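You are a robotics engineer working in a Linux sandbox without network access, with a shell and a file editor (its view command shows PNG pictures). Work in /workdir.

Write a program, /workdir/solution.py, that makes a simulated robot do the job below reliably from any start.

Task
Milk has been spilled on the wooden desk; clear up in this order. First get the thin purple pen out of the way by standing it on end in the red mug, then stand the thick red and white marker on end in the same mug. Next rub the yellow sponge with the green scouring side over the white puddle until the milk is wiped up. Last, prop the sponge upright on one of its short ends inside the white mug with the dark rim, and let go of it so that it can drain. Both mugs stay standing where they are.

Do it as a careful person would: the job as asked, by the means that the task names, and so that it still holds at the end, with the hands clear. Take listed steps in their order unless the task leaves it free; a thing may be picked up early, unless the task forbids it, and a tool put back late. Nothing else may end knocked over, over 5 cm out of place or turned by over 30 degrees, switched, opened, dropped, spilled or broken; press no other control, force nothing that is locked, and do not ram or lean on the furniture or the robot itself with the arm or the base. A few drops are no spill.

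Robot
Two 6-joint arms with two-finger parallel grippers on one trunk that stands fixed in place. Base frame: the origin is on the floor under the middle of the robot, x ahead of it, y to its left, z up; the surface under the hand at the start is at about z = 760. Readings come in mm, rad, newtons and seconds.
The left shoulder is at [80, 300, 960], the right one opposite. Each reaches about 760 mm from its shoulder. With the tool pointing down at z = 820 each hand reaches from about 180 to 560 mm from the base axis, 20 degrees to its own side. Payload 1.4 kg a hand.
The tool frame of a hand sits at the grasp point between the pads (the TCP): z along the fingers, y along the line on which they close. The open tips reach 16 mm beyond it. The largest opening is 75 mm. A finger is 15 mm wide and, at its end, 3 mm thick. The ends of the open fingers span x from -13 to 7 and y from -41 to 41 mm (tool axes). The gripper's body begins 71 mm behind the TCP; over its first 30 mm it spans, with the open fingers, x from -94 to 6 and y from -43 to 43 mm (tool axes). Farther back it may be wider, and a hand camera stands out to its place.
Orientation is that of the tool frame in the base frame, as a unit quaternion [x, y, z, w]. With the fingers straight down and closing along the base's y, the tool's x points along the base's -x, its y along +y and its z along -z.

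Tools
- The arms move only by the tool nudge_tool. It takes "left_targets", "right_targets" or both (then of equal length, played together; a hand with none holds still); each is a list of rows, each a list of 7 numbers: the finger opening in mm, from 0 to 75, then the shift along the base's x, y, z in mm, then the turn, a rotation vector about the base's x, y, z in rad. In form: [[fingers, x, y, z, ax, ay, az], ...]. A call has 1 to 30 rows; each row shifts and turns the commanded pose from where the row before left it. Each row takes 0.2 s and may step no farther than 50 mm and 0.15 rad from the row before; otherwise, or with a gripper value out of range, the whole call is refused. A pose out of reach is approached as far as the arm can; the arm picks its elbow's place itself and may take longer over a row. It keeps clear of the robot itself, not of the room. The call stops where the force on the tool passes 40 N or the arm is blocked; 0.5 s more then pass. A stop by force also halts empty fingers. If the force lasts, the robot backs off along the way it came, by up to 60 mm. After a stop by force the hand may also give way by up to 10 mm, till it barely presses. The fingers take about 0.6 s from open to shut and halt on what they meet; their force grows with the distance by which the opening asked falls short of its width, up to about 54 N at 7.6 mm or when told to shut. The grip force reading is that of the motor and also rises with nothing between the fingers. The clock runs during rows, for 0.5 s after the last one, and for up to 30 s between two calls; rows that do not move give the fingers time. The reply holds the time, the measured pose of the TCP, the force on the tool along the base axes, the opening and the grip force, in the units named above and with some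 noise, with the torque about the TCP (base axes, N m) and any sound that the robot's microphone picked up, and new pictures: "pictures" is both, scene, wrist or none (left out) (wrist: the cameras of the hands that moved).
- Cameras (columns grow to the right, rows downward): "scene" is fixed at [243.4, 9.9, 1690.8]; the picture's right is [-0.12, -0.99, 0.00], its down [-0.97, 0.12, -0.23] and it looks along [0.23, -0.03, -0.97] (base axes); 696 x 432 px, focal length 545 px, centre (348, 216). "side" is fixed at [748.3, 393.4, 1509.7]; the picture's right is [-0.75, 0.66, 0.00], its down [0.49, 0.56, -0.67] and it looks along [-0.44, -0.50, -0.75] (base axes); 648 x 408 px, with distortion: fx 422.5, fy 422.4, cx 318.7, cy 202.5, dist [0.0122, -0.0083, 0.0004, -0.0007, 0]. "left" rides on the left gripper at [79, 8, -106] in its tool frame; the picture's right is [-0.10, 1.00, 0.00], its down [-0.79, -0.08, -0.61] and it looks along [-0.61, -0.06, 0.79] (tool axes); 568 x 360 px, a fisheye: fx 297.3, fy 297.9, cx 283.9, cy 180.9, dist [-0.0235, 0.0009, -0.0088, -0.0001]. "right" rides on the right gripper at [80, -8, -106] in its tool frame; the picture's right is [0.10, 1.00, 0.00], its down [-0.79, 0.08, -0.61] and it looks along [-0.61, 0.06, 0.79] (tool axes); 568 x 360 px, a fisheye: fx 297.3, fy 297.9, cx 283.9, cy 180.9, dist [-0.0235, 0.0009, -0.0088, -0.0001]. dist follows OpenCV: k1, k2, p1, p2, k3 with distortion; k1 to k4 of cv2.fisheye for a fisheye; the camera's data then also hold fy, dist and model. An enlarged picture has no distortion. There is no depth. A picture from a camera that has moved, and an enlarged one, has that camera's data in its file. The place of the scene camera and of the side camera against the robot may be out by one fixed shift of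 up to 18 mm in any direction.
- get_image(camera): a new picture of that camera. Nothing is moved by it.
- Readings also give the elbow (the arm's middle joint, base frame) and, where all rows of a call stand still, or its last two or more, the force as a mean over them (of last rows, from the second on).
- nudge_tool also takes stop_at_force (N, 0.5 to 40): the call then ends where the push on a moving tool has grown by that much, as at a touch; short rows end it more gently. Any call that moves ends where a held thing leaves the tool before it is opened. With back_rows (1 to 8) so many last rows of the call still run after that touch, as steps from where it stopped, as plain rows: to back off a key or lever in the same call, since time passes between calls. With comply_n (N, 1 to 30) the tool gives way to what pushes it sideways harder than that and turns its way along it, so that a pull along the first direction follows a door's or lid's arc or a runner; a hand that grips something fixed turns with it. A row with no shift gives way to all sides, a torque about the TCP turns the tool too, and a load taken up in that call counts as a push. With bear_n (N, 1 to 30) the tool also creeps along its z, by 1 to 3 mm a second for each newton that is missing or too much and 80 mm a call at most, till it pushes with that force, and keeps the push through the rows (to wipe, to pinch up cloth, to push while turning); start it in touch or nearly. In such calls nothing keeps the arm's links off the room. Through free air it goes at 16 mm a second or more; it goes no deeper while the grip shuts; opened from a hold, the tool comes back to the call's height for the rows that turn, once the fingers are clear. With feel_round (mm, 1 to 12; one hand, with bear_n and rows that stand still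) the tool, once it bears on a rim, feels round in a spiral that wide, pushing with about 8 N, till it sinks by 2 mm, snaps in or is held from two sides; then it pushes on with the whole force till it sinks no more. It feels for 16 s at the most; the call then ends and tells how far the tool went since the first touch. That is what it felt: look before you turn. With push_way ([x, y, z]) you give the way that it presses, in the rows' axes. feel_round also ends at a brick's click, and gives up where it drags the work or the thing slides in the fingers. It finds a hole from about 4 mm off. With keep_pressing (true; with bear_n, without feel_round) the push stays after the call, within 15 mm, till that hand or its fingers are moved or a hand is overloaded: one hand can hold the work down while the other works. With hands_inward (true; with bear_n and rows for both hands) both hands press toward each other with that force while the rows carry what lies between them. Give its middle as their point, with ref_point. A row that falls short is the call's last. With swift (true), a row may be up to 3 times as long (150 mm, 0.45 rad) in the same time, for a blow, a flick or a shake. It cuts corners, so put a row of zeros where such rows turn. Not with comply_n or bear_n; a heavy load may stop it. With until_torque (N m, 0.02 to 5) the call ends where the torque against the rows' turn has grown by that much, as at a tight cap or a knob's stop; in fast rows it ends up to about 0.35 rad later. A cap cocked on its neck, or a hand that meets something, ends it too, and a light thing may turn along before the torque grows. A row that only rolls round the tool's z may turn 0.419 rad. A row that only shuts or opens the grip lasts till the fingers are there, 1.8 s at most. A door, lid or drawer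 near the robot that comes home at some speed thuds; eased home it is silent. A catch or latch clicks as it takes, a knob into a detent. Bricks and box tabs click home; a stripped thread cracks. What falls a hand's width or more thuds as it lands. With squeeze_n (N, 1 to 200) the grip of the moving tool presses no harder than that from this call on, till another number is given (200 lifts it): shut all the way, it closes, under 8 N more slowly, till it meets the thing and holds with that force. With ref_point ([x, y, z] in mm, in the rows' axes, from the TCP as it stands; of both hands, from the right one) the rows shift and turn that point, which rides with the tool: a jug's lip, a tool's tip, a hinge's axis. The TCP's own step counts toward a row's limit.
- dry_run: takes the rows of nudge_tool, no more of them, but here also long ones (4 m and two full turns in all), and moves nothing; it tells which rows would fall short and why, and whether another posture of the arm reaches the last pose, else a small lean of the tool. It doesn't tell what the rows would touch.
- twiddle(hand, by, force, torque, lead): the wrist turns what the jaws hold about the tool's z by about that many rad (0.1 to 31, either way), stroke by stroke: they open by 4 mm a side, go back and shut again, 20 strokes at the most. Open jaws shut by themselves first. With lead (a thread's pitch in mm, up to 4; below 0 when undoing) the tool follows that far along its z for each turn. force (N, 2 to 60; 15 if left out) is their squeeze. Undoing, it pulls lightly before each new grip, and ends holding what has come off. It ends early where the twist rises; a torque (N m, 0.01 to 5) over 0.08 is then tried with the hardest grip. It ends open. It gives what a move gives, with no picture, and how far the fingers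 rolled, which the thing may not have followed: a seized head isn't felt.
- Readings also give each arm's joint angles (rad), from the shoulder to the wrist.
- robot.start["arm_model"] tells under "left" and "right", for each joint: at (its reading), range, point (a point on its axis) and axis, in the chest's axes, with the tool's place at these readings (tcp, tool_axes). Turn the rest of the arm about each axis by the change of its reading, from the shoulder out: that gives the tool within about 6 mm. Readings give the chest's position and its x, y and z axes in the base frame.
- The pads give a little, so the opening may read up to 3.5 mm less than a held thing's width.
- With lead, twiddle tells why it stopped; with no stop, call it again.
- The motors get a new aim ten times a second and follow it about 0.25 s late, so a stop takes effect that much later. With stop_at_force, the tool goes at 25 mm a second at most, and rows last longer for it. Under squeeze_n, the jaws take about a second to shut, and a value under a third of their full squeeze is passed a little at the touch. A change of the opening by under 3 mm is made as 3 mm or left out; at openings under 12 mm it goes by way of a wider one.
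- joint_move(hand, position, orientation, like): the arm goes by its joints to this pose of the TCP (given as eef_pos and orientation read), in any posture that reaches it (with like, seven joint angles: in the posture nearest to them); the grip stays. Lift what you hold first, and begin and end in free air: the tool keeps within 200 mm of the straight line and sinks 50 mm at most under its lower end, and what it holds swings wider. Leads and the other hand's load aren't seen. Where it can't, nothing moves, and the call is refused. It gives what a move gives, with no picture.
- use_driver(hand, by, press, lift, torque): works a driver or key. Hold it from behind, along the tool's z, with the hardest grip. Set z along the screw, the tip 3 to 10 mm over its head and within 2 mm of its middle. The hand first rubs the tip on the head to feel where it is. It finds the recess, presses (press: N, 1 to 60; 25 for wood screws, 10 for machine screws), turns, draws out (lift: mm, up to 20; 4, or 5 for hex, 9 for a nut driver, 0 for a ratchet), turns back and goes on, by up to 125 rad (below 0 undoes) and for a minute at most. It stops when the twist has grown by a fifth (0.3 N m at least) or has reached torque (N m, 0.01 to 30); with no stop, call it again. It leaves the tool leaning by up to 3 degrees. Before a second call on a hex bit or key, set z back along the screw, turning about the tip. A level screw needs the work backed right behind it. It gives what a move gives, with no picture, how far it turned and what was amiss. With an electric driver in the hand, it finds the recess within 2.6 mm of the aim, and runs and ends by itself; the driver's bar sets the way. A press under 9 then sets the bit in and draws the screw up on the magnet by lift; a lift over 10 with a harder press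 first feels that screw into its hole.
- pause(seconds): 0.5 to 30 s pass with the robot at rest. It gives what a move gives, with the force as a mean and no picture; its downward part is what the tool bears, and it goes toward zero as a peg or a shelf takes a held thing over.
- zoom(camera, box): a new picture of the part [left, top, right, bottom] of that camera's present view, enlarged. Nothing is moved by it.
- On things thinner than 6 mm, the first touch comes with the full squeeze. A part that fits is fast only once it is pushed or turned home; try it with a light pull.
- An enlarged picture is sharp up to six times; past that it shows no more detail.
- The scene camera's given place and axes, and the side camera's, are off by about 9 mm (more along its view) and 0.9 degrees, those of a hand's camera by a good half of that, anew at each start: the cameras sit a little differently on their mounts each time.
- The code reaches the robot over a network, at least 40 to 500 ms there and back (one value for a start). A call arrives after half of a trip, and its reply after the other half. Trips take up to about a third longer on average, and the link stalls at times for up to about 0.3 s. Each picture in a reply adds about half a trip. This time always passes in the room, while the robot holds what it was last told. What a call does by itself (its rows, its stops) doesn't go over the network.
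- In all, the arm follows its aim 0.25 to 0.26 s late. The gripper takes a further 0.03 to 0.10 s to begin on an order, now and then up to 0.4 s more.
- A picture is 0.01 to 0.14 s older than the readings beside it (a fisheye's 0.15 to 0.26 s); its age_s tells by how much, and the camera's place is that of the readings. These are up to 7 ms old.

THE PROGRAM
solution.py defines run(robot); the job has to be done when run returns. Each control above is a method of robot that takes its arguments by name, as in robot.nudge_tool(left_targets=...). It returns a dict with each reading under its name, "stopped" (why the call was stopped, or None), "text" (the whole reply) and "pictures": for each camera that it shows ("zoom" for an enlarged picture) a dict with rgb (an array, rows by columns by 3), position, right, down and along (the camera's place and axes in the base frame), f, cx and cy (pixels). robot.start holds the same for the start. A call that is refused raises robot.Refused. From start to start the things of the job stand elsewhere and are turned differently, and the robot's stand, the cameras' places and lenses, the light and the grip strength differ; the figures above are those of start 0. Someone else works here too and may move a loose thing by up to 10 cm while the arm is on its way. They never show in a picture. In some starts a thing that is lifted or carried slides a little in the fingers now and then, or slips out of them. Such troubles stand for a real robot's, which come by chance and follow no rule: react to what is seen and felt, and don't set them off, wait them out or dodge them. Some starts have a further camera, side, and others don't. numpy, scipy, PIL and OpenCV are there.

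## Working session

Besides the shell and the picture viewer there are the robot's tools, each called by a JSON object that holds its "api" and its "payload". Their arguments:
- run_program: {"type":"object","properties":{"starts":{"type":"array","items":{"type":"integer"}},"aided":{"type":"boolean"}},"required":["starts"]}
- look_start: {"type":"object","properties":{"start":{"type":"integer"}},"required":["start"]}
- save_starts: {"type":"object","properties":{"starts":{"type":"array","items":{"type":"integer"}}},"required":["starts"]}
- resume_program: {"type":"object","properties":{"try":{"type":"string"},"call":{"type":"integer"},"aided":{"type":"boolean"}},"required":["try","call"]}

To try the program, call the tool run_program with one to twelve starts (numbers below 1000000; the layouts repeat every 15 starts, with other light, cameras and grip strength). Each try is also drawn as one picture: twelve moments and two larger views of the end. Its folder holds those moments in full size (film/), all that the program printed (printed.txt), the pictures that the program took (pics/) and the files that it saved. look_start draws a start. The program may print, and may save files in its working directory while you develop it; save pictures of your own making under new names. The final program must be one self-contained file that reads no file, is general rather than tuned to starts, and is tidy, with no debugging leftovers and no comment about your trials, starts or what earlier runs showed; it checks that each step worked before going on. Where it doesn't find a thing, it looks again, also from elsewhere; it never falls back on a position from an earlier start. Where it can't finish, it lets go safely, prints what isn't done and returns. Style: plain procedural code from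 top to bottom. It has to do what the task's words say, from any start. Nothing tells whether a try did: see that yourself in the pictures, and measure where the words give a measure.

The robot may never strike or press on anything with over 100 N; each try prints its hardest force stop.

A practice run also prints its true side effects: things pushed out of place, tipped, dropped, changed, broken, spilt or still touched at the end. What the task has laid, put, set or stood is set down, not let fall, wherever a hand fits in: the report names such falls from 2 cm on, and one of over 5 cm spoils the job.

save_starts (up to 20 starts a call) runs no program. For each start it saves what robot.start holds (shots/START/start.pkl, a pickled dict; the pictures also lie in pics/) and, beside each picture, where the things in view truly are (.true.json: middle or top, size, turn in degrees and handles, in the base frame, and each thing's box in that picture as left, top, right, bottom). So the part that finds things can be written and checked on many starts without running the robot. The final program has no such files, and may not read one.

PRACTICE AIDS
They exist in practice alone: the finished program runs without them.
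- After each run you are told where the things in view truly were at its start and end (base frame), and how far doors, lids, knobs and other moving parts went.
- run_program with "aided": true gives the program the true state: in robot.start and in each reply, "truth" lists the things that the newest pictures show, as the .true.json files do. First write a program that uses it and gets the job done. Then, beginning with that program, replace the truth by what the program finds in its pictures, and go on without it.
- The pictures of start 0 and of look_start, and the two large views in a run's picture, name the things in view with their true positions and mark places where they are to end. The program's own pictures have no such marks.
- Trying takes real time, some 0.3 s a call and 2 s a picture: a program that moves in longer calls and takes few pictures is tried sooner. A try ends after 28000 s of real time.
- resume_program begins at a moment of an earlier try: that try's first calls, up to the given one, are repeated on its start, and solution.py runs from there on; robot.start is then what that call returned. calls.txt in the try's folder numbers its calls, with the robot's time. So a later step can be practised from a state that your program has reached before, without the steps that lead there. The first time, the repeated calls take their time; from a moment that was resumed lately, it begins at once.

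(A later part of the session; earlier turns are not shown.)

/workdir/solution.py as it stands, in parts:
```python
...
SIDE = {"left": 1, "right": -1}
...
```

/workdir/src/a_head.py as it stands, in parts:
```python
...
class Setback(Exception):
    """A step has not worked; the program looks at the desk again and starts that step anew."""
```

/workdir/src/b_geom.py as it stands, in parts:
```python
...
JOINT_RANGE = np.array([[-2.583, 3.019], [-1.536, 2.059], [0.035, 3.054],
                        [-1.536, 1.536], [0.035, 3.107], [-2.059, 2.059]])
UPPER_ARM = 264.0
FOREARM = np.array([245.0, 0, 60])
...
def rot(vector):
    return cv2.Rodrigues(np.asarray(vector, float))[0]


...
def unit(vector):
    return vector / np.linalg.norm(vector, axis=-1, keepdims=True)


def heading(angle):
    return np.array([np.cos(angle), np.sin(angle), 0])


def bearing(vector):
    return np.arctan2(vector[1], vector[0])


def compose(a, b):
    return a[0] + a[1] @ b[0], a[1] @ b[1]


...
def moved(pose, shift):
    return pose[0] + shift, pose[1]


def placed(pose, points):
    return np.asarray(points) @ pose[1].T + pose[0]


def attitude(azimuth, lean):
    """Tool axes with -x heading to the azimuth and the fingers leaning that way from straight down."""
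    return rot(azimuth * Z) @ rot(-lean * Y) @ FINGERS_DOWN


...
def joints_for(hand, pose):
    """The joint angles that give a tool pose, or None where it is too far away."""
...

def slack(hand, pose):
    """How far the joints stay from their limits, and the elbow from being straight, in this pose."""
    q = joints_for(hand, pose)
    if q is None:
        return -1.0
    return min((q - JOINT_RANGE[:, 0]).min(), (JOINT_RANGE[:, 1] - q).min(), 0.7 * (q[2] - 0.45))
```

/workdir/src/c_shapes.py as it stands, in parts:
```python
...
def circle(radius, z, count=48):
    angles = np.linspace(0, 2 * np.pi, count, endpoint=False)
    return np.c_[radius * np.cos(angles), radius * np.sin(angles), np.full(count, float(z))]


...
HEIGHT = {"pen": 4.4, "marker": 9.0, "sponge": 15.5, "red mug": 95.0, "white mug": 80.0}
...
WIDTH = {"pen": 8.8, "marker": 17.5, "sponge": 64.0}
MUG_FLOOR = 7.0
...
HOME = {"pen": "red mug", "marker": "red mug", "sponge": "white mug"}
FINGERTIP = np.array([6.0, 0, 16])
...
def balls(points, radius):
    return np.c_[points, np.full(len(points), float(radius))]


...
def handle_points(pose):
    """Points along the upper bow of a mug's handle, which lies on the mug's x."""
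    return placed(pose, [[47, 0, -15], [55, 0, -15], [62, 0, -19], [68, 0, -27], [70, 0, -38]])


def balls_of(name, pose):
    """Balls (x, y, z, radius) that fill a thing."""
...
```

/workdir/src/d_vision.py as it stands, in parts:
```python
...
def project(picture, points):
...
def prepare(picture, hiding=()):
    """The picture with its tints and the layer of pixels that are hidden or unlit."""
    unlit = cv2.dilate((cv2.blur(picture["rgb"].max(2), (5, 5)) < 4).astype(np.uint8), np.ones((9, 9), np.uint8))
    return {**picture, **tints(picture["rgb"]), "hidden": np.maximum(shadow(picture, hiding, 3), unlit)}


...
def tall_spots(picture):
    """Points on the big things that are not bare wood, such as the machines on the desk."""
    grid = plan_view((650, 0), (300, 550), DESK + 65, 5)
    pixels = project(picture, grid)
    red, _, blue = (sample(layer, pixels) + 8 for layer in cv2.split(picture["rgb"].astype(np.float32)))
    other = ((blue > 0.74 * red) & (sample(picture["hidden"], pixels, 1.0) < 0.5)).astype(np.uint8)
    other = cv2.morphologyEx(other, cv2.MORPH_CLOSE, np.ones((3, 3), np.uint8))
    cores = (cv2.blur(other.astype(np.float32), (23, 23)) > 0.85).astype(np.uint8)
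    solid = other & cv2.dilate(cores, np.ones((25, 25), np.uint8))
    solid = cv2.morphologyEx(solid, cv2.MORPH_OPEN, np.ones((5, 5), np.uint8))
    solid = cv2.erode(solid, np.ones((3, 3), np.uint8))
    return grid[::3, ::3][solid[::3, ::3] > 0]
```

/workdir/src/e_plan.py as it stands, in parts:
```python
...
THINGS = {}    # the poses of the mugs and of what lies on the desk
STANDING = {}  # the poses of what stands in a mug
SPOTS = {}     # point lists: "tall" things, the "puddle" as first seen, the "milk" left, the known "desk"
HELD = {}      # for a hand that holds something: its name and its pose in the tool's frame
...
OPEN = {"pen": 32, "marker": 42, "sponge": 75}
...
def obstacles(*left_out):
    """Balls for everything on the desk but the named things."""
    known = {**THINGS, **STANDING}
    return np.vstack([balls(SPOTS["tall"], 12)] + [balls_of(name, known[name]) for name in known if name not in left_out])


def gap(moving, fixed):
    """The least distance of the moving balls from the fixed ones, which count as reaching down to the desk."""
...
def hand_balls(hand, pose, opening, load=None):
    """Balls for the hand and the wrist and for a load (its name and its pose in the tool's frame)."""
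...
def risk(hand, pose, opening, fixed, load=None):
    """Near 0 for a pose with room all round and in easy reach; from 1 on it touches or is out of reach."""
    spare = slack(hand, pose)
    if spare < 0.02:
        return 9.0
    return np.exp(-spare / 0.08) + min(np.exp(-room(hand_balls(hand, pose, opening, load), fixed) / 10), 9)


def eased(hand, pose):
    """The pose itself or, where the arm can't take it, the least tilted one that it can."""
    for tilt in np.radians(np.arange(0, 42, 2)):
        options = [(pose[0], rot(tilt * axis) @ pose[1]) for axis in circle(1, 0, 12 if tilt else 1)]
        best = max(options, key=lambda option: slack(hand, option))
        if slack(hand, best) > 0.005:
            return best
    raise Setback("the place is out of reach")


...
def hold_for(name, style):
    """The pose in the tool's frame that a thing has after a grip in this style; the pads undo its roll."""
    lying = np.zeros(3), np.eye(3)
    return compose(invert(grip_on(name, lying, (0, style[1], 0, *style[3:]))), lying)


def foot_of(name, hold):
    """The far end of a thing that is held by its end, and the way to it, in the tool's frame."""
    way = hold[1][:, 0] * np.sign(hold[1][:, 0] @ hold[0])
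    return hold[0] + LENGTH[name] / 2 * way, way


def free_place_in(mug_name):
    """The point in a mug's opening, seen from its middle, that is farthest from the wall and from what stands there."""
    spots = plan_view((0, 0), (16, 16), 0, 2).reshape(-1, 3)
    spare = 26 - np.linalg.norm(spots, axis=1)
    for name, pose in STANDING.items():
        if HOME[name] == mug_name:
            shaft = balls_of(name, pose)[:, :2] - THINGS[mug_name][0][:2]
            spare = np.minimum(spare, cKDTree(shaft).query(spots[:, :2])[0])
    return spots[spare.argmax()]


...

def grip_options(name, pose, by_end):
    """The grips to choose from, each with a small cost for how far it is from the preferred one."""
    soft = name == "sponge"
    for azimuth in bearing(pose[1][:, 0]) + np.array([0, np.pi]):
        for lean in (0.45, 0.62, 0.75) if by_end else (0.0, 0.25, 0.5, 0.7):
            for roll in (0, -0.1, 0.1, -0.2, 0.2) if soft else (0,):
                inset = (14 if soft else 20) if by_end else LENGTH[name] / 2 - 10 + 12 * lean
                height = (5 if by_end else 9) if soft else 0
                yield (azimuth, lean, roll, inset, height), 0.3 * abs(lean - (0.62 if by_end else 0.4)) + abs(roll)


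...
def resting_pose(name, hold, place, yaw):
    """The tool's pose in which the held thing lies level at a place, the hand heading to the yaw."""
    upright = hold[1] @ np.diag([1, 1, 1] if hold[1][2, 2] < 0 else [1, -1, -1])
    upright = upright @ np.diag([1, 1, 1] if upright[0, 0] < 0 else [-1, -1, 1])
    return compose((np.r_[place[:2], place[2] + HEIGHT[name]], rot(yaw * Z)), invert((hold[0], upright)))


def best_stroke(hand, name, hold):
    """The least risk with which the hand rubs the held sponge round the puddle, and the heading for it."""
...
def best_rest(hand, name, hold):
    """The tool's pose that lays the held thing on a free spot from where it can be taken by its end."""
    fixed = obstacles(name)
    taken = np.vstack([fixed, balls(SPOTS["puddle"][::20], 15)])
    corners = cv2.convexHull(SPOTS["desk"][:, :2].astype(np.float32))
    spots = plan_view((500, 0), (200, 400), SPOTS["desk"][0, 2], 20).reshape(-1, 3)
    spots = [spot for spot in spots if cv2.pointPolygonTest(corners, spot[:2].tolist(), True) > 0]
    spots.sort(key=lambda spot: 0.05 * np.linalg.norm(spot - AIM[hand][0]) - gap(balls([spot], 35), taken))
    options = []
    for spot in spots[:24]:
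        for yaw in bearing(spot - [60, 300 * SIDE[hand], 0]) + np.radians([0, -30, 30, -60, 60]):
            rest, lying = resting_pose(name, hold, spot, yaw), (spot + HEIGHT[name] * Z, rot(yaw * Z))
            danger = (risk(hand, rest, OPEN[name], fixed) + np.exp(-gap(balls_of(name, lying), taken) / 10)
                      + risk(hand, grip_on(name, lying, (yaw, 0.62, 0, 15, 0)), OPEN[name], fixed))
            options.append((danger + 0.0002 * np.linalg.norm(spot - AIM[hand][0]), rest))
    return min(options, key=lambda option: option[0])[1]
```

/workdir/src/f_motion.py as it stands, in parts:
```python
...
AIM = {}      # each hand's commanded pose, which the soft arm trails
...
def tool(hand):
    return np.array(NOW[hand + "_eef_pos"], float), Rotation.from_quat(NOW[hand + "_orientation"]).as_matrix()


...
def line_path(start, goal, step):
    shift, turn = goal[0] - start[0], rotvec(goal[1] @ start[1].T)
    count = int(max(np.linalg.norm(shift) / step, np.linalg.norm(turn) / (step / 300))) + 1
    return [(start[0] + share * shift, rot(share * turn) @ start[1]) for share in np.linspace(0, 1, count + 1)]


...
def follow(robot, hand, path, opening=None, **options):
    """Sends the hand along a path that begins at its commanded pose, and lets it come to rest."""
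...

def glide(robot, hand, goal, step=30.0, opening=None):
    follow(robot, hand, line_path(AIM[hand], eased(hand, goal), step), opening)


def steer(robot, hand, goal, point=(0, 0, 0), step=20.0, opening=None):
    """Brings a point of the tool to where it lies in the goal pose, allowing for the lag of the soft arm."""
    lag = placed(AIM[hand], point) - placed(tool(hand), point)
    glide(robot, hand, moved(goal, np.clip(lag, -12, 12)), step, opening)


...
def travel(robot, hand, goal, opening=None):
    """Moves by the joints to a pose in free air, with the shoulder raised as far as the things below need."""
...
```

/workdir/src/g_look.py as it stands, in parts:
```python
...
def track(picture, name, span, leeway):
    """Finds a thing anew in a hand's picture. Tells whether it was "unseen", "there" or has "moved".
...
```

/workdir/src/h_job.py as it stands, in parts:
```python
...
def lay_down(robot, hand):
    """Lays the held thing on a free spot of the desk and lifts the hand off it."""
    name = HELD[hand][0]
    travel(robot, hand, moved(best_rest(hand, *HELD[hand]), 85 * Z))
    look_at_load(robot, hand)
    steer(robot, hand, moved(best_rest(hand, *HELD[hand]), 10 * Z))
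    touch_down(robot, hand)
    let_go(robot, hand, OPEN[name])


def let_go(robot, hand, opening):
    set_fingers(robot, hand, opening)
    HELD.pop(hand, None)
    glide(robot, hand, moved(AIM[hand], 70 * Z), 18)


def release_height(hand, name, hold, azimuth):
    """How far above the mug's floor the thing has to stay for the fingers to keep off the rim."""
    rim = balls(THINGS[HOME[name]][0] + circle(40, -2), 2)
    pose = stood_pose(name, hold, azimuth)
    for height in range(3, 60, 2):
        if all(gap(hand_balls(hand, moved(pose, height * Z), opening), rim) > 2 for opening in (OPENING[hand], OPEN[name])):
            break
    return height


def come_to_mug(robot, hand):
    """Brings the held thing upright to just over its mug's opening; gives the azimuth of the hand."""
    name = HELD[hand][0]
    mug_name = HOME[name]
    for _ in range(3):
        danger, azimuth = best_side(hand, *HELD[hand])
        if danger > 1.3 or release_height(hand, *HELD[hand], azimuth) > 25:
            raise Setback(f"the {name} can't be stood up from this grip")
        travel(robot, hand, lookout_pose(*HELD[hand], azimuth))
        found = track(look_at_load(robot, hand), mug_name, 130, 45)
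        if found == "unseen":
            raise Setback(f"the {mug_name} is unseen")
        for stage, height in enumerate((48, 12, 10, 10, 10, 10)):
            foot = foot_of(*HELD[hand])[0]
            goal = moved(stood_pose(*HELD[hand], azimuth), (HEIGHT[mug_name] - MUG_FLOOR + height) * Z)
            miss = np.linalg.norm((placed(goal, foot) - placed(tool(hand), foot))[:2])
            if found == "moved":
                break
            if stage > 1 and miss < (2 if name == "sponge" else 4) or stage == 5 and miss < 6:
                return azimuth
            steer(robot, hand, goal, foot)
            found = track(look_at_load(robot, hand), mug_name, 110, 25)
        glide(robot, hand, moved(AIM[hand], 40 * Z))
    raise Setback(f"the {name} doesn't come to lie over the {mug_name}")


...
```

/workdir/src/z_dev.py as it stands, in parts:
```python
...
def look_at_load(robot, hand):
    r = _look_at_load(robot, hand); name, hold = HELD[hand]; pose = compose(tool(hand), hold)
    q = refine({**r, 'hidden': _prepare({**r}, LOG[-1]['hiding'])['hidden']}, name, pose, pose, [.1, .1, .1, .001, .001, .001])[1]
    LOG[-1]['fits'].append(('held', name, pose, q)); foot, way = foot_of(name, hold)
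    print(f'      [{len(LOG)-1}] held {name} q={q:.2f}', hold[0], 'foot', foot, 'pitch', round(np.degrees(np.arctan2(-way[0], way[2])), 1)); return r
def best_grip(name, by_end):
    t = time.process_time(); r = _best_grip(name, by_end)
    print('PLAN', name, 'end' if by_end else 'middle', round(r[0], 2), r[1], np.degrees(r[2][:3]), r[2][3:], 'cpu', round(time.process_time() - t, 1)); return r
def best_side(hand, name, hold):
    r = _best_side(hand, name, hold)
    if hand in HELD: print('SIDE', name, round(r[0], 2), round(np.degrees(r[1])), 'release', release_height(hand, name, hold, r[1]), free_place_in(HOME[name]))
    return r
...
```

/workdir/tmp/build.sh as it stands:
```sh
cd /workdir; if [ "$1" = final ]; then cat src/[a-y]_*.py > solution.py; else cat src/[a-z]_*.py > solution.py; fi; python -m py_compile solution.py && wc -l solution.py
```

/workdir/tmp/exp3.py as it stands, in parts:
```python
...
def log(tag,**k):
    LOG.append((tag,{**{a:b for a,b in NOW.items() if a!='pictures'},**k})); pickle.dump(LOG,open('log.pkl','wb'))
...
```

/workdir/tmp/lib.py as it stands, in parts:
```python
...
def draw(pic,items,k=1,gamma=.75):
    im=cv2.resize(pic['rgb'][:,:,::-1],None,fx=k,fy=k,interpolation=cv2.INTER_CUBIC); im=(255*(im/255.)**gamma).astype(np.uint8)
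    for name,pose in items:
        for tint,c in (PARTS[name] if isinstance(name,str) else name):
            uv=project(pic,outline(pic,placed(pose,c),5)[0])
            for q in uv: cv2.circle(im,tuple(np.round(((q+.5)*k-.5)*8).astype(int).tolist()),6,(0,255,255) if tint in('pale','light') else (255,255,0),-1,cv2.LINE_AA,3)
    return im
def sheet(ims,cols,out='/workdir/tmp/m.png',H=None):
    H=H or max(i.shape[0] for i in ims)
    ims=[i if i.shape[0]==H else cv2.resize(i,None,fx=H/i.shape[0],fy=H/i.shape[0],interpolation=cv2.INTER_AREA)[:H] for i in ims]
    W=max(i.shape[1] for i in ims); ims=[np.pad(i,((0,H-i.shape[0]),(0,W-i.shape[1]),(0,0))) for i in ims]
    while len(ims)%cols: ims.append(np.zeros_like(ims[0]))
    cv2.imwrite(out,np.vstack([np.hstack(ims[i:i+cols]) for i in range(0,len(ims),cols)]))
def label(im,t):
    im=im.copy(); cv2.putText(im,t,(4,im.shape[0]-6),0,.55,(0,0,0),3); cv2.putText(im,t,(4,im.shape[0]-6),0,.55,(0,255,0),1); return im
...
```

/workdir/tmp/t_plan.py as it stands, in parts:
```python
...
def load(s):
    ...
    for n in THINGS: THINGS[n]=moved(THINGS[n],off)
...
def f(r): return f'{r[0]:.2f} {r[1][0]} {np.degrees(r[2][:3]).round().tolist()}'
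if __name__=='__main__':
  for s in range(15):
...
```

```bash
cd /workdir; python - <<'E'
s=open('src/b_geom.py').read()
s=s[:s.index('def slack')]+'''def slack(hand, pose):
    """How far the joints stay from their limits in this pose; 200 mm of spare reach count as 1 rad."""
    q = joints_for(hand, pose)
    if q is None:
        return -1.0
    spare_reach = (UPPER_ARM + np.linalg.norm(FOREARM)) * (1 - np.cos((q[2] - bearing(FOREARM[::2])) / 2)) - 2
    return min((q - JOINT_RANGE[:, 0]).min(), (JOINT_RANGE[:, 1] - q).min(), spare_reach / 200)


'''
open('src/b_geom.py','w').write(s)

s=open('src/e_plan.py').read()
s=s.replace('''def eased(hand, pose):
    """The pose itself or, where the arm can't take it, the least tilted one that it can."""
    for tilt in np.radians(np.arange(0, 42, 2)):
        options = [(pose[0], rot(tilt * axis) @ pose[1]) for axis in circle(1, 0, 12 if tilt else 1)]
        best = max(options, key=lambda option: slack(hand, option))
''','''def eased(hand, pose, point=FINGERTIP):
    """The pose itself or, where the arm can't take it, the one least tilted about a point of the tool that it can."""
    for tilt in np.radians(np.arange(0, 42, 2)):
        turns = [rot(tilt * axis) @ pose[1] for axis in circle(1, 0, 12 if tilt else 1)]
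        best = max(((placed(pose, point) - axes @ point, axes) for axes in turns), key=lambda option: slack(hand, option))
''')
a=s.index('def free_place_in'); b=s.index('def grip_options')
s=s[:a]+'''def pose_at_mug(name, hold, placing, height):
    """The tool's pose with the held thing's foot this high over the rim, on the way into its mug.

    A placing is the azimuth of the hand, the thing's upward direction, and its spot in the mug at half depth.
    """
    azimuth, up, spot = placing
    foot, way = foot_of(name, hold)
    axes = attitude(azimuth, -np.arctan2(-way[0], way[2]))
    axes = rot(np.cross(up, axes @ way)) @ axes
    return THINGS[HOME[name]][0] + spot - 40 * Z + (height + 40) * up / up[2] - axes @ foot, axes


def lookout_pose(name, hold, placing):
    """The pose above and short of the mug from which the hand's camera sees the mug past the fingers."""
    return moved(pose_at_mug(name, hold, placing, 52), 50 * heading(placing[0]))


def ways_into_mug(hand, name):
    """The slants and spots at which a thing can go into its mug, each with the risk of touching there.

    A slant toward the shoulder brings a far mug into reach, and makes the pen leave room for the marker.
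    """
    rim = THINGS[HOME[name]][0]
    toward = heading(bearing(np.array([60, 300 * SIDE[hand], 0]) - rim))
    inside = [balls_of(other, pose) for other, pose in STANDING.items() if HOME[other] == HOME[name]]
    for slant in {"pen": (0.13, 0.26), "marker": (0, 0.12, 0.24), "sponge": (0, 0.06, 0.12)}[name]:
        up = unit(Z + slant * toward)
        for spot in np.vstack([np.zeros(3), circle(12, 0, 8)])[:9 if inside else 1]:
            danger = (3 if name == "sponge" else 0.3) * slant
            if name != "sponge":
                danger += np.exp((np.linalg.norm(spot + 40 * slant * toward) + WIDTH[name] / 2 - 35) / 6)
            for body in inside:
                apart = np.linalg.norm(np.cross(body[:, :3] - rim - spot + 40 * Z, up), axis=1) - body[:, 3]
                danger += 0.15 * np.exp((WIDTH[name] / 2 - apart.min()) / 10)
            yield up, spot, danger


def best_placing(hand, name, hold):
    """The least risk with which the hand stands the held thing in its mug, and the placing for it."""
    mug_name = HOME[name]
    light = [balls_of(other, pose) - [0, 0, 0, 12] for other, pose in STANDING.items()]
    fixed = np.vstack([obstacles(name, mug_name, *STANDING), balls(handle_points(THINGS[mug_name]), 7), *light])
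    best = 9.0, None
    for up, spot, danger in sorted(ways_into_mug(hand, name), key=lambda way: way[2]):
        for azimuth in np.radians(np.arange(-180, 180, 6)):
            placing = azimuth, up, spot
            total = danger + np.exp(-slack(hand, pose_at_mug(name, hold, placing, 45)) / 0.08)
            if total < best[0]:
                total += risk(hand, pose_at_mug(name, hold, placing, 14 - HEIGHT[mug_name]), OPEN[name], fixed)
                best = min(best, (total, placing), key=lambda option: option[0])
    return best


def release_height(hand, name, hold, placing):
    """The lowest height of the held thing's foot over the rim at which the fingers keep off that rim."""
    rim = balls(THINGS[HOME[name]][0] + circle(40, -2), 2)
    for height in np.arange(MUG_FLOOR + 3 - HEIGHT[HOME[name]], 0, 2):
        pose = pose_at_mug(name, hold, placing, height)
        if all(gap(hand_balls(hand, pose, opening), rim) > 2 for opening in (0.7 * WIDTH[name], OPEN[name])):
            break
    return height


'''+s[b:]
s=s.replace('best_side(','best_placing(')
open('src/e_plan.py','w').write(s)

s=open('src/f_motion.py').read()
s=s.replace('''def glide(robot, hand, goal, step=30.0, opening=None):
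    follow(robot, hand, line_path(AIM[hand], eased(hand, goal), step), opening)


def steer(robot, hand, goal, point=(0, 0, 0), step=20.0, opening=None):''','''def glide(robot, hand, goal, step=30.0, point=FINGERTIP):
    follow(robot, hand, line_path(AIM[hand], eased(hand, goal, point), step))


def steer(robot, hand, goal, step=20.0, point=FINGERTIP):''').replace('np.clip(lag, -12, 12)), step, opening)','np.clip(lag, -12, 12)), step, point)')
open('src/f_motion.py','w').write(s)

s=open('src/h_job.py').read()
a=s.index('def release_height'); b=s.index('    let_go(robot, hand, OPEN[name])\n    picture')
s=s[:a]+'''def plan_placing(hand):
    name, hold = HELD[hand]
    danger, placing = best_placing(hand, name, hold)
    if danger > 2 or release_height(hand, name, hold, placing) > MUG_FLOOR + 25 - HEIGHT[HOME[name]]:
        raise Setback(f"the {name} can't be stood up from this grip")
    return placing


def come_to_mug(robot, hand):
    """Brings the held thing upright to just over its mug's opening; gives the placing."""
    name = HELD[hand][0]
    mug_name = HOME[name]
    for _ in range(4):
        first = plan_placing(hand)
        travel(robot, hand, lookout_pose(*HELD[hand], first))
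        found = track(look_at_load(robot, hand), mug_name, 130, 45)
        if found == "unseen":
            raise Setback(f"the {mug_name} is unseen")
        placing = plan_placing(hand)
        if np.cos(placing[0] - first[0]) < 0.85:
            placing = first
        for stage, height in enumerate((48, 12, 10, 10, 10, 10)):
            foot = foot_of(*HELD[hand])[0]
            goal = pose_at_mug(*HELD[hand], placing, height)
            miss = np.linalg.norm((placed(goal, foot) - placed(tool(hand), foot))[:2])
            if found == "moved":
                break
            if stage > 1 and miss < (2 if name == "sponge" else 4) or stage == 5 and miss < 6:
                return placing
            steer(robot, hand, goal, 20, foot)
            found = track(look_at_load(robot, hand), mug_name, 110, 25)
        if stage > 1:
            glide(robot, hand, moved(AIM[hand], 40 * placing[1]))
    raise Setback(f"the {name} doesn't come to lie over the {mug_name}")


def stand_in_mug(robot, hand):
    """Lowers the held thing into its mug, lets go of it there and looks whether it stands."""
    name = HELD[hand][0]
    mug_name = HOME[name]
    placing = come_to_mug(robot, hand)
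    for last in (False, True):
        foot = foot_of(*HELD[hand])[0]
        target = THINGS[mug_name][0][2] + (release_height(hand, *HELD[hand], placing) if last else -18)
        glide(robot, hand, moved(AIM[hand], (target - placed(tool(hand), foot)[2]) * placing[1]), 12, foot)
        blocked = placed(tool(hand), foot)[2] > target + 14
        found = track(look_at_load(robot, hand), mug_name, 30, 18)
        off = np.linalg.norm((placed(tool(hand), foot_of(*HELD[hand])[0]) - THINGS[mug_name][0])[:2])
        if blocked or found == "moved" or off > 38:
            raise Setback(f"the {name} has not gone into the {mug_name}")
'''+s[b:]
open('src/h_job.py','w').write(s)

s=open('src/z_dev.py').read()
s=s.replace('best_side','best_placing').replace("round(np.degrees(r[1])), 'release', release_height(hand, name, hold, r[1]), free_place_in(HOME[name]))","r[1] and (round(np.degrees(r[1][0])), r[1][1].round(2).tolist(), r[1][2], 'release', release_height(hand, name, hold, r[1]) + HEIGHT[HOME[name]] - 7))")
open('src/z_dev.py','w').write(s)

s=open('tmp/t_plan.py').read()
s=s[:s.index("if __name__")]+'''def g(hand,n,h):
    d,p=best_placing(hand,n,h)
    return p,f'side {d:.2f} {np.degrees(p[0]):.0f} sl {np.hypot(*p[1][:2]):.2f} {p[2][:2]} rel {release_height(hand,n,h,p)+HEIGHT[HOME[n]]-7:.0f}'
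if __name__=='__main__':
  for s in range(15):
    load(s); out=[]; t=time.time()
    for n in ('pen','marker'):
        r=best_grip(n,True); h=hold_for(n,r[2]); p,txt=g(r[1],n,h); out.append(f'{n} {f(r)} {txt}')
        P=compose(pose_at_mug(n,h,p,-88),h); foot=P[0]-65*p[1]; a=unit(THINGS['red mug'][0]+31*unit(p[1]*[1,1,0]+1e-9)-foot)
        STANDING[n]=(foot+65*a,np.c_[a,X,Y]); del THINGS[n]
    r=best_grip('sponge',False); h=hold_for('sponge',r[2]); st=best_stroke(r[1],'sponge',h); out.append(f'\\n      wipe {f(r)} stroke {st[0]:.2f} {np.degrees(st[1]):.0f}')
    del THINGS['sponge']; AIM[r[1]]=resting_pose('sponge',h,SPOTS['milk'].mean(0),st[1]); rest=compose(best_rest(r[1],'sponge',h),h); THINGS['sponge']=rest
    r=best_grip('sponge',True); out.append(f'rest {rest[0][:2]} {f(r)} '+g(r[1],'sponge',hold_for('sponge',r[2]))[1])
    print(s,' | '.join(out),round(time.time()-t,1),flush=True)
'''
open('tmp/t_plan.py','w').write(s)
E
python tmp/t_plan.py
```

```text
0 pen 0.13 l [0.0, 43.0, 0.0] side 0.13 -132 sl 0.25 [0. 0.] rel 3 | marker 0.47 l [64.0, 36.0, 0.0] side 0.47 -132 sl 0.23 [ 8.5 -8.5] rel 3 | 
      wipe 0.18 r [-1.0, 40.0, 0.0] stroke 0.00 0 | rest [440.  60.] 0.05 r [13.0, 36.0, 0.0] side 0.05 -102 sl 0.00 [0. 0.] rel 9 2.4
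1 pen 0.14 l [1.0, 43.0, 0.0] side 0.14 -144 sl 0.25 [0. 0.] rel 3 | marker 0.37 r [94.0, 36.0, 0.0] side 0.37 150 sl 0.23 [8.5 8.5] rel 3 | 
      wipe 0.42 r [86.0, 14.0, -11.0] stroke 0.00 20 | rest [400. -40.] 0.19 r [7.0, 43.0, 0.0] side 0.19 -120 sl 0.00 [0. 0.] rel 5 2.5
2 pen 0.24 r [10.0, 43.0, 0.0] side 0.24 -84 sl 0.25 [0. 0.] rel 3 | marker 0.42 l [4.0, 36.0, 0.0] side 0.42 84 sl 0.23 [12.  0.] rel 3 | 
      wipe 0.28 r [69.0, 14.0, -11.0] stroke 0.00 20 | rest [400. -60.] 0.25 r [5.0, 43.0, 0.0] side 0.25 -120 sl 0.00 [0. 0.] rel 5 2.3
3 pen 0.08 l [16.0, 36.0, 0.0] side 0.08 -132 sl 0.13 [0. 0.] rel 3 | marker 0.38 l [35.0, 36.0, 0.0] side 0.38 90 sl 0.12 [12.  0.] rel 3 | 
      wipe 0.04 r [0.0, 29.0, 0.0] stroke 0.01 20 | rest [400.  60.] 0.06 r [17.0, 36.0, 0.0] side 0.06 120 sl 0.00 [0. 0.] rel 9 1.9
4 pen 0.56 r [122.0, 26.0, 0.0] side 0.56 -84 sl 0.25 [0. 0.] rel 7 | marker 9.00 l [-29.0, 36.0, 0.0] side 0.43 -144 sl 0.23 [ 8.5 -8.5] rel 3 | 
      wipe 0.06 r [4.0, 29.0, 0.0] stroke 0.01 20 | rest [ 580. -120.] 0.08 r [19.0, 43.0, 0.0] side 0.08 -114 sl 0.00 [0. 0.] rel 5 1.2
5 pen 0.08 l [-11.0, 36.0, 0.0] side 0.08 -132 sl 0.13 [0. 0.] rel 3 | marker 0.34 l [261.0, 36.0, 0.0] side 0.34 -132 sl 0.12 [ 8.5 -8.5] rel 3 | 
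      wipe 0.03 r [1.0, 29.0, 0.0] stroke 0.01 0 | rest [400.  60.] 0.20 r [47.0, 43.0, 0.0] side 0.20 126 sl 0.00 [0. 0.] rel 5 2.5
6 pen 0.10 l [15.0, 36.0, 0.0] side 0.10 -138 sl 0.13 [0. 0.] rel 3 | marker 0.40 l [309.0, 36.0, 0.0] side 0.40 -138 sl 0.23 [ 8.5 -8.5] rel 3 | 
      wipe 0.05 r [353.0, 29.0, 0.0] stroke 0.00 60 | rest [400.  20.] 0.25 r [13.0, 43.0, 0.0] side 0.25 -108 sl 0.00 [0. 0.] rel 5 1.9
7 pen 0.17 l [0.0, 43.0, 0.0] side 0.17 -138 sl 0.13 [0. 0.] rel 3 | marker 0.40 l [280.0, 43.0, 0.0] side 0.40 -138 sl 0.23 [ 8.5 -8.5] rel 3 | 
      wipe 0.02 r [0.0, 29.0, 0.0] stroke 0.01 20 | rest [380.   0.] 0.01 r [13.0, 36.0, 0.0] side 0.01 120 sl 0.00 [0. 0.] rel 9 2.7
8 pen 0.23 l [5.0, 36.0, 0.0] side 0.23 -144 sl 0.25 [0. 0.] rel 3 | marker 0.61 l [-56.0, 36.0, 0.0] side 0.61 -144 sl 0.23 [ 8.5 -8.5] rel 3 | 
      wipe 0.15 r [113.0, 14.0, -11.0] stroke 0.01 20 | rest [440. -40.] 0.12 r [34.0, 43.0, 0.0] side 0.12 -120 sl 0.00 [0. 0.] rel 5 1.5
9 pen 0.17 l [3.0, 43.0, 0.0] side 0.09 -132 sl 0.13 [0. 0.] rel 3 | marker 0.38 l [314.0, 36.0, 0.0] side 0.38 -132 sl 0.12 [ 8.5 -8.5] rel 3 | 
      wipe 0.17 r [0.0, 40.0, 0.0] stroke 0.00 0 | rest [420.  60.] 0.34 r [15.0, 43.0, 0.0] side 0.34 -102 sl 0.00 [0. 0.] rel 5 1.9
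10 pen 0.14 l [355.0, 36.0, 0.0] side 0.14 -138 sl 0.13 [0. 0.] rel 3 | marker 0.45 l [-93.0, 36.0, 0.0] side 0.45 -138 sl 0.12 [ 8.5 -8.5] rel 3 | 
      wipe 0.25 r [79.0, 14.0, -6.0] stroke 0.01 20 | rest [400.  60.] 0.02 r [17.0, 36.0, 0.0] side 0.02 -102 sl 0.00 [0. 0.] rel 9 2.0
11 pen 0.15 l [12.0, 36.0, 0.0] side 0.15 -138 sl 0.13 [0. 0.] rel 3 | marker 0.36 l [275.0, 36.0, 0.0] side 0.36 -138 sl 0.12 [ 8.5 -8.5] rel 3 | 
      wipe 0.07 r [-1.0, 29.0, 0.0] stroke 0.00 60 | rest [400.   0.] 0.27 r [11.0, 43.0, 0.0] side 0.27 114 sl 0.00 [0. 0.] rel 5 2.8
12 pen 0.08 l [12.0, 36.0, 0.0] side 0.08 -132 sl 0.13 [0. 0.] rel 3 | marker 0.38 l [328.0, 36.0, 0.0] side 0.38 -132 sl 0.12 [ 8.5 -8.5] rel 3 | 
      wipe 0.05 r [0.0, 29.0, 0.0] stroke 0.01 20 | rest [400.  60.] 0.03 r [17.0, 36.0, 0.0] side 0.03 126 sl 0.00 [0. 0.] rel 9 1.9
13 pen 0.33 l [-2.0, 36.0, 0.0] side 0.33 -138 sl 0.13 [0. 0.] rel 3 | marker 0.46 l [272.0, 36.0, 0.0] side 0.46 -138 sl 0.23 [ 8.5 -8.5] rel 3 | 
      wipe 0.08 r [0.0, 40.0, 0.0] stroke 0.00 40 | rest [460.  40.] 0.36 r [10.0, 43.0, 0.0] side 0.36 -108 sl 0.00 [0. 0.] rel 5 1.7
14 pen 0.10 l [-6.0, 36.0, 0.0] side 0.10 -138 sl 0.13 [0. 0.] rel 3 | marker 0.40 l [333.0, 36.0, 0.0] side 0.40 -138 sl 0.23 [ 8.5 -8.5] rel 3 | 
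      wipe 0.20 r [103.0, 14.0, -11.0] stroke 0.00 40 | rest [400.   0.] 0.08 r [11.0, 36.0, 0.0] side 0.08 120 sl 0.00 [0. 0.] rel 9 2.0
```

```bash
cd /workdir; sed -i 's/for lean in (0.45, 0.62, 0.75) if by_end/for lean in (0.45, 0.6, 0.7) if by_end/; s/(0.62 if by_end else 0.4)/(0.6 if by_end else 0.4)/; s/(yaw, 0.62, 0, 15, 0)/(yaw, 0.6, 0, 15, 0)/' src/e_plan.py
sed -i 's/plan_view((650, 0), (300, 550), DESK + 65, 5)/plan_view((710, 0), (240, 550), DESK + 65, 5)/' src/d_vision.py
python tmp/t_plan.py | sed -n '9,10p'; bash tmp/build.sh
cat > tmp/v.py <<'E'
# v.py RUN cols H [idx] [crop]
from lib import *
def load_log(run): return pickle.load(open(glob.glob(f'/workdir/runs/{run}*/log.pkl')[0],'rb'))
def pic_of(e): return prepare({**e['picture'],'rgb':cv2.imdecode(e['picture']['rgb'],1)},e['hiding'])
if __name__=='__main__':
    L,M=load_log(sys.argv[1]); cols,H=int(sys.argv[2]),int(sys.argv[3])
    idx=eval('list(np.r_['+sys.argv[4]+'])') if len(sys.argv)>4 and sys.argv[4] else range(len(L)); ims=[]
    plain=len(sys.argv)>5 and 'p' in sys.argv[5]; crop=len(sys.argv)>5 and 'c' in sys.argv[5]
    for i in idx:
        if i>=len(L): continue
        e=L[i]; p=pic_of(e); k=2 if H>330 or crop else 1
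        im=draw(p,[] if plain else [(n,pose) for kind,n,pose,q in e['fits'] if q>.3],k)
        if not plain:
            pts=([handle_points(e['handle'])] if 'handle' in e else [])+([e['milk'][::6]] if 'milk' in e else [])+([tall_spots(p)] if e['where'].endswith('desk_views/fixed_picture') else [])
            for P in pts:
                for q in (project(p,P) if len(P) else []): cv2.circle(im,tuple((q*k).astype(int).tolist()),k,(255,0,255),-1)
        if crop and p.get('model'): im=im[40:560,308:828]
        s=H/im.shape[0]; im=cv2.resize(im,None,fx=s,fy=s,interpolation=cv2.INTER_AREA)[:H,:int(H*(1 if crop else 1.62))]
        ims.append(label(im,f"{i} {e['where'].split('/')[-3:][0]} "+' '.join(f'{q:.2f}' for *_,q in e['fits'])))
    sheet(ims,cols)
E
```

```text
4 pen 0.24 l [302.0, 34.0, 0.0] side 0.24 -144 sl 0.25 [0. 0.] rel 3 | marker 0.62 l [-29.0, 34.0, 0.0] side 0.62 -144 sl 0.23 [ 8.5 -8.5] rel 3 | 
      wipe 0.06 r [4.0, 29.0, 0.0] stroke 0.01 20 | rest [460. -40.] 0.11 r [33.0, 40.0, 0.0] side 0.11 -114 sl 0.00 [0. 0.] rel 5 1.4
1271 solution.py
```

{"api": "run_program", "payload": {"starts": [0], "aided": true}}

```text
start 0: the program ran to its end; ended at 359 s after 277 calls; force stops 0; side effects: sponge on the floor; picture: runs/008_start0/film.png
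truly, at the start (base frame, mm): pen middle [545.0, 30.0, 765.0], turned 0.0 degrees; mug middle [579.0, 118.0, 807.0], turned 12.0 degrees; marker pen middle [448.0, 143.0, 769.0], turned -116.0 degrees; sponge middle [603.0, -89.0, 776.0]; enamel mug middle [529.0, -210.0, 800.0], turned 41.0 degrees; dust cloth middle [537.0, -396.0, 761.0], its own corners [[433.0, -496.0, 761.0], [631.0, -500.0, 762.0], [635.0, -302.0, 762.0], [441.0, -297.0, 762.0]], 100% lying open; step six button middle [613.0, 316.0, 800.0], slid to -0.0 (shut 0.0, open 3.0); step seven button middle [613.0, 280.0, 800.0], slid to -0.0 (shut 0.0, open 3.0); step five button middle [613.0, 352.0, 800.0], slid to -0.0 (shut 0.0, open 3.0); step eight button middle [613.0, 244.0, 800.0], slid to -0.0 (shut 0.0, open 3.0); step four button middle [613.0, 388.0, 800.0], slid to -0.0 (shut 0.0, open 3.0); step three button middle [613.0, 424.0, 800.0], slid to -0.0 (shut 0.0, open 3.0); step two button middle [613.0, 460.0, 800.0], slid to -0.0 (shut 0.0, open 3.0); tap tempo button middle [669.0, 370.0, 808.0], slid to -0.0 (shut 0.0, open 3.0); pattern clear button middle [669.0, 420.0, 808.0], slid to -0.0 (shut 0.0, open 3.0); drum machine middle [675.0, 370.0, 790.0], turned -90.0 degrees
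truly, at the end (base frame, mm): pen middle [519.0, 126.0, 827.0], turned -10.0 degrees; mug middle [553.0, 133.0, 807.0], turned 13.0 degrees; marker pen middle [532.0, 117.0, 829.0], turned -162.0 degrees; sponge middle [-62.0, -455.0, 32.0]; enamel mug middle [529.0, -210.0, 800.0], turned 41.0 degrees; dust cloth middle [537.0, -396.0, 761.0], its own corners [[433.0, -496.0, 761.0], [631.0, -500.0, 762.0], [635.0, -302.0, 762.0], [441.0, -297.0, 762.0]], 100% lying open; step five button middle [613.0, 352.0, 800.0], slid to -0.0 (shut 0.0, open 3.0); step six button middle [613.0, 316.0, 800.0], slid to -0.0 (shut 0.0, open 3.0); step four button middle [613.0, 388.0, 800.0], slid to -0.0 (shut 0.0, open 3.0); step seven button middle [613.0, 280.0, 800.0], slid to -0.0 (shut 0.0, open 3.0); step three button middle [613.0, 424.0, 800.0], slid to -0.0 (shut 0.0, open 3.0); step eight button middle [613.0, 244.0, 800.0], slid to -0.0 (shut 0.0, open 3.0); step two button middle [613.0, 460.0, 800.0], slid to -0.0 (shut 0.0, open 3.0); step one button middle [613.0, 496.0, 800.0], slid to -0.0 (shut 0.0, open 3.0); tap tempo button middle [669.0, 370.0, 808.0], slid to -0.0 (shut 0.0, open 3.0); pattern clear button middle [669.0, 420.0, 808.0], slid to -0.0 (shut 0.0, open 3.0)
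truly, parts that move: step six button slides from 0 (shut) to 3 (open) mm: -0 at the start, -0 to -0 on the way, -0 at the end; step seven button slides from 0 (shut) to 3 (open) mm: -0 at the start, -0 to -0 on the way, -0 at the end; step five button slides from 0 (shut) to 3 (open) mm: -0 at the start, -0 to -0 on the way, -0 at the end; step eight button slides from 0 (shut) to 3 (open) mm: -0 at the start, -0 to -0 on the way, -0 at the end; step four button slides from 0 (shut) to 3 (open) mm: -0 at the start, -0 to -0 on the way, -0 at the end; step three button slides from 0 (shut) to 3 (open) mm: -0 at the start, -0 to -0 on the way, -0 at the end; step two button slides from 0 (shut) to 3 (open) mm: -0 at the start, -0 to -0 on the way, -0 at the end; tap tempo button slides from 0 (shut) to 3 (open) mm: -0 at the start, -0 to -0 on the way, -0 at the end
pen', [532.0, 117.0, 829.0], 115), ('sponge', [518.0, -222.0, 856.0], None), ('enamel mug', [529.0, -210.0, 800.0], 0)]
         truth [('pen', [519.0, 126.0, 827.0], 92), ('mug', [553.0, 133.0, 807.0], 0), ('marker pen', [532.0, 117.0, 829.0], 115), ('sponge', [518.0, -222.0, 856.0], None), ('enamel mug', [529.0, -210.0, 800.0], 0)]
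      [116] locate white mug q=0.77 [ 517.9 -214.4  847.9] x [0.89, -0.46, -0.0]
      [116] standing sponge q=0.89 [ 518.1 -215.1  854. ] x [-0.0, 0.05, -1.0]
274 t=356.1 r survey/survey/park/travel n=16 [ 292.2 -349.   962.2] lag [2.2 1.  2.2] [ 0.4 -0.7 -0.1] F [-0.4, 1.3, 1.1] o 75.1 0.1  
         truth [('pen', [519.0, 126.0, 827.0], 92), ('mug', [553.0, 133.0, 807.0], 0), ('marker pen', [532.0, 117.0, 829.0], 115), ('sponge', [-62.0, -455.0, 32.0], None), ('enamel mug', [529.0, -210.0, 800.0], 0)]
         truth [('pen', [519.0, 126.0, 827.0], 92), ('mug', [553.0, 133.0, 807.0], 0), ('marker pen', [532.0, 117.0, 829.0], 115), ('sponge', [-62.0, -455.0, 32.0], None), ('enamel mug', [529.0, -210.0, 800.0], 0)]
      [117] locate pen q=0.23 [554.2 152.9 764.4] x [0.59, -0.81, 0.0]
      [117] locate marker q=0.33 [590.6 119.2 769. ] x [-0.42, 0.91, 0.0]
      [117] locate sponge q=0.23 [ 617.7 -385.3  775.5] x [0.07, 1.0, -0.0]
      [117] locate red mug q=0.60 [561.6 131.3 855.2] x [1.0, -0.1, -0.0]
      [117] locate white mug q=0.54 [ 541.2 -230.   840.2] x [0.89, -0.45, 0.0]
         truth [('pen', [519.0, 126.0, 827.0], 92), ('mug', [553.0, 133.0, 807.0], 0), ('marker pen', [532.0, 117.0, 829.0], 115), ('sponge', [-62.0, -455.0, 32.0], None), ('enamel mug', [529.0, -210.0, 800.0], 0)]
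      [118] locate white mug q=0.52 [ 539.4 -228.6  840.8] x [0.56, -0.83, 0.0]
      handle white mug 44
      [118] standing sponge q=0.00 [ 541.  -227.2  814.9] x [-0.03, -0.03, -1.0]
         truth [('pen', [519.0, 126.0, 827.0], 92), ('mug', [553.0, 133.0, 807.0], 0), ('marker pen', [532.0, 117.0, 829.0], 115), ('sponge', [-62.0, -455.0, 32.0], None), ('enamel mug', [529.0, -210.0, 800.0], 0)]
      [119] locate red mug q=0.67 [560.9 129.8 856.7] x [0.99, 0.15, -0.01]
      handle red mug 12
      [119] standing pen q=0.91 [540.2 131.9 829.9] x [-0.26, -0.21, 0.94]
      [119] standing marker q=1.00 [565.8 116.2 833.2] x [0.13, -0.26, 0.96]
SURVEY 356.1 lying ['red mug', 'white mug'] standing ['sponge', 'pen', 'marker'] puddle 4988 [489.1 -72.1 760. ]
END 356.1 {'left': array([ 0. , -1.1, -0. ]), 'right': array([-3.1, -3.7, 10.8])}
```

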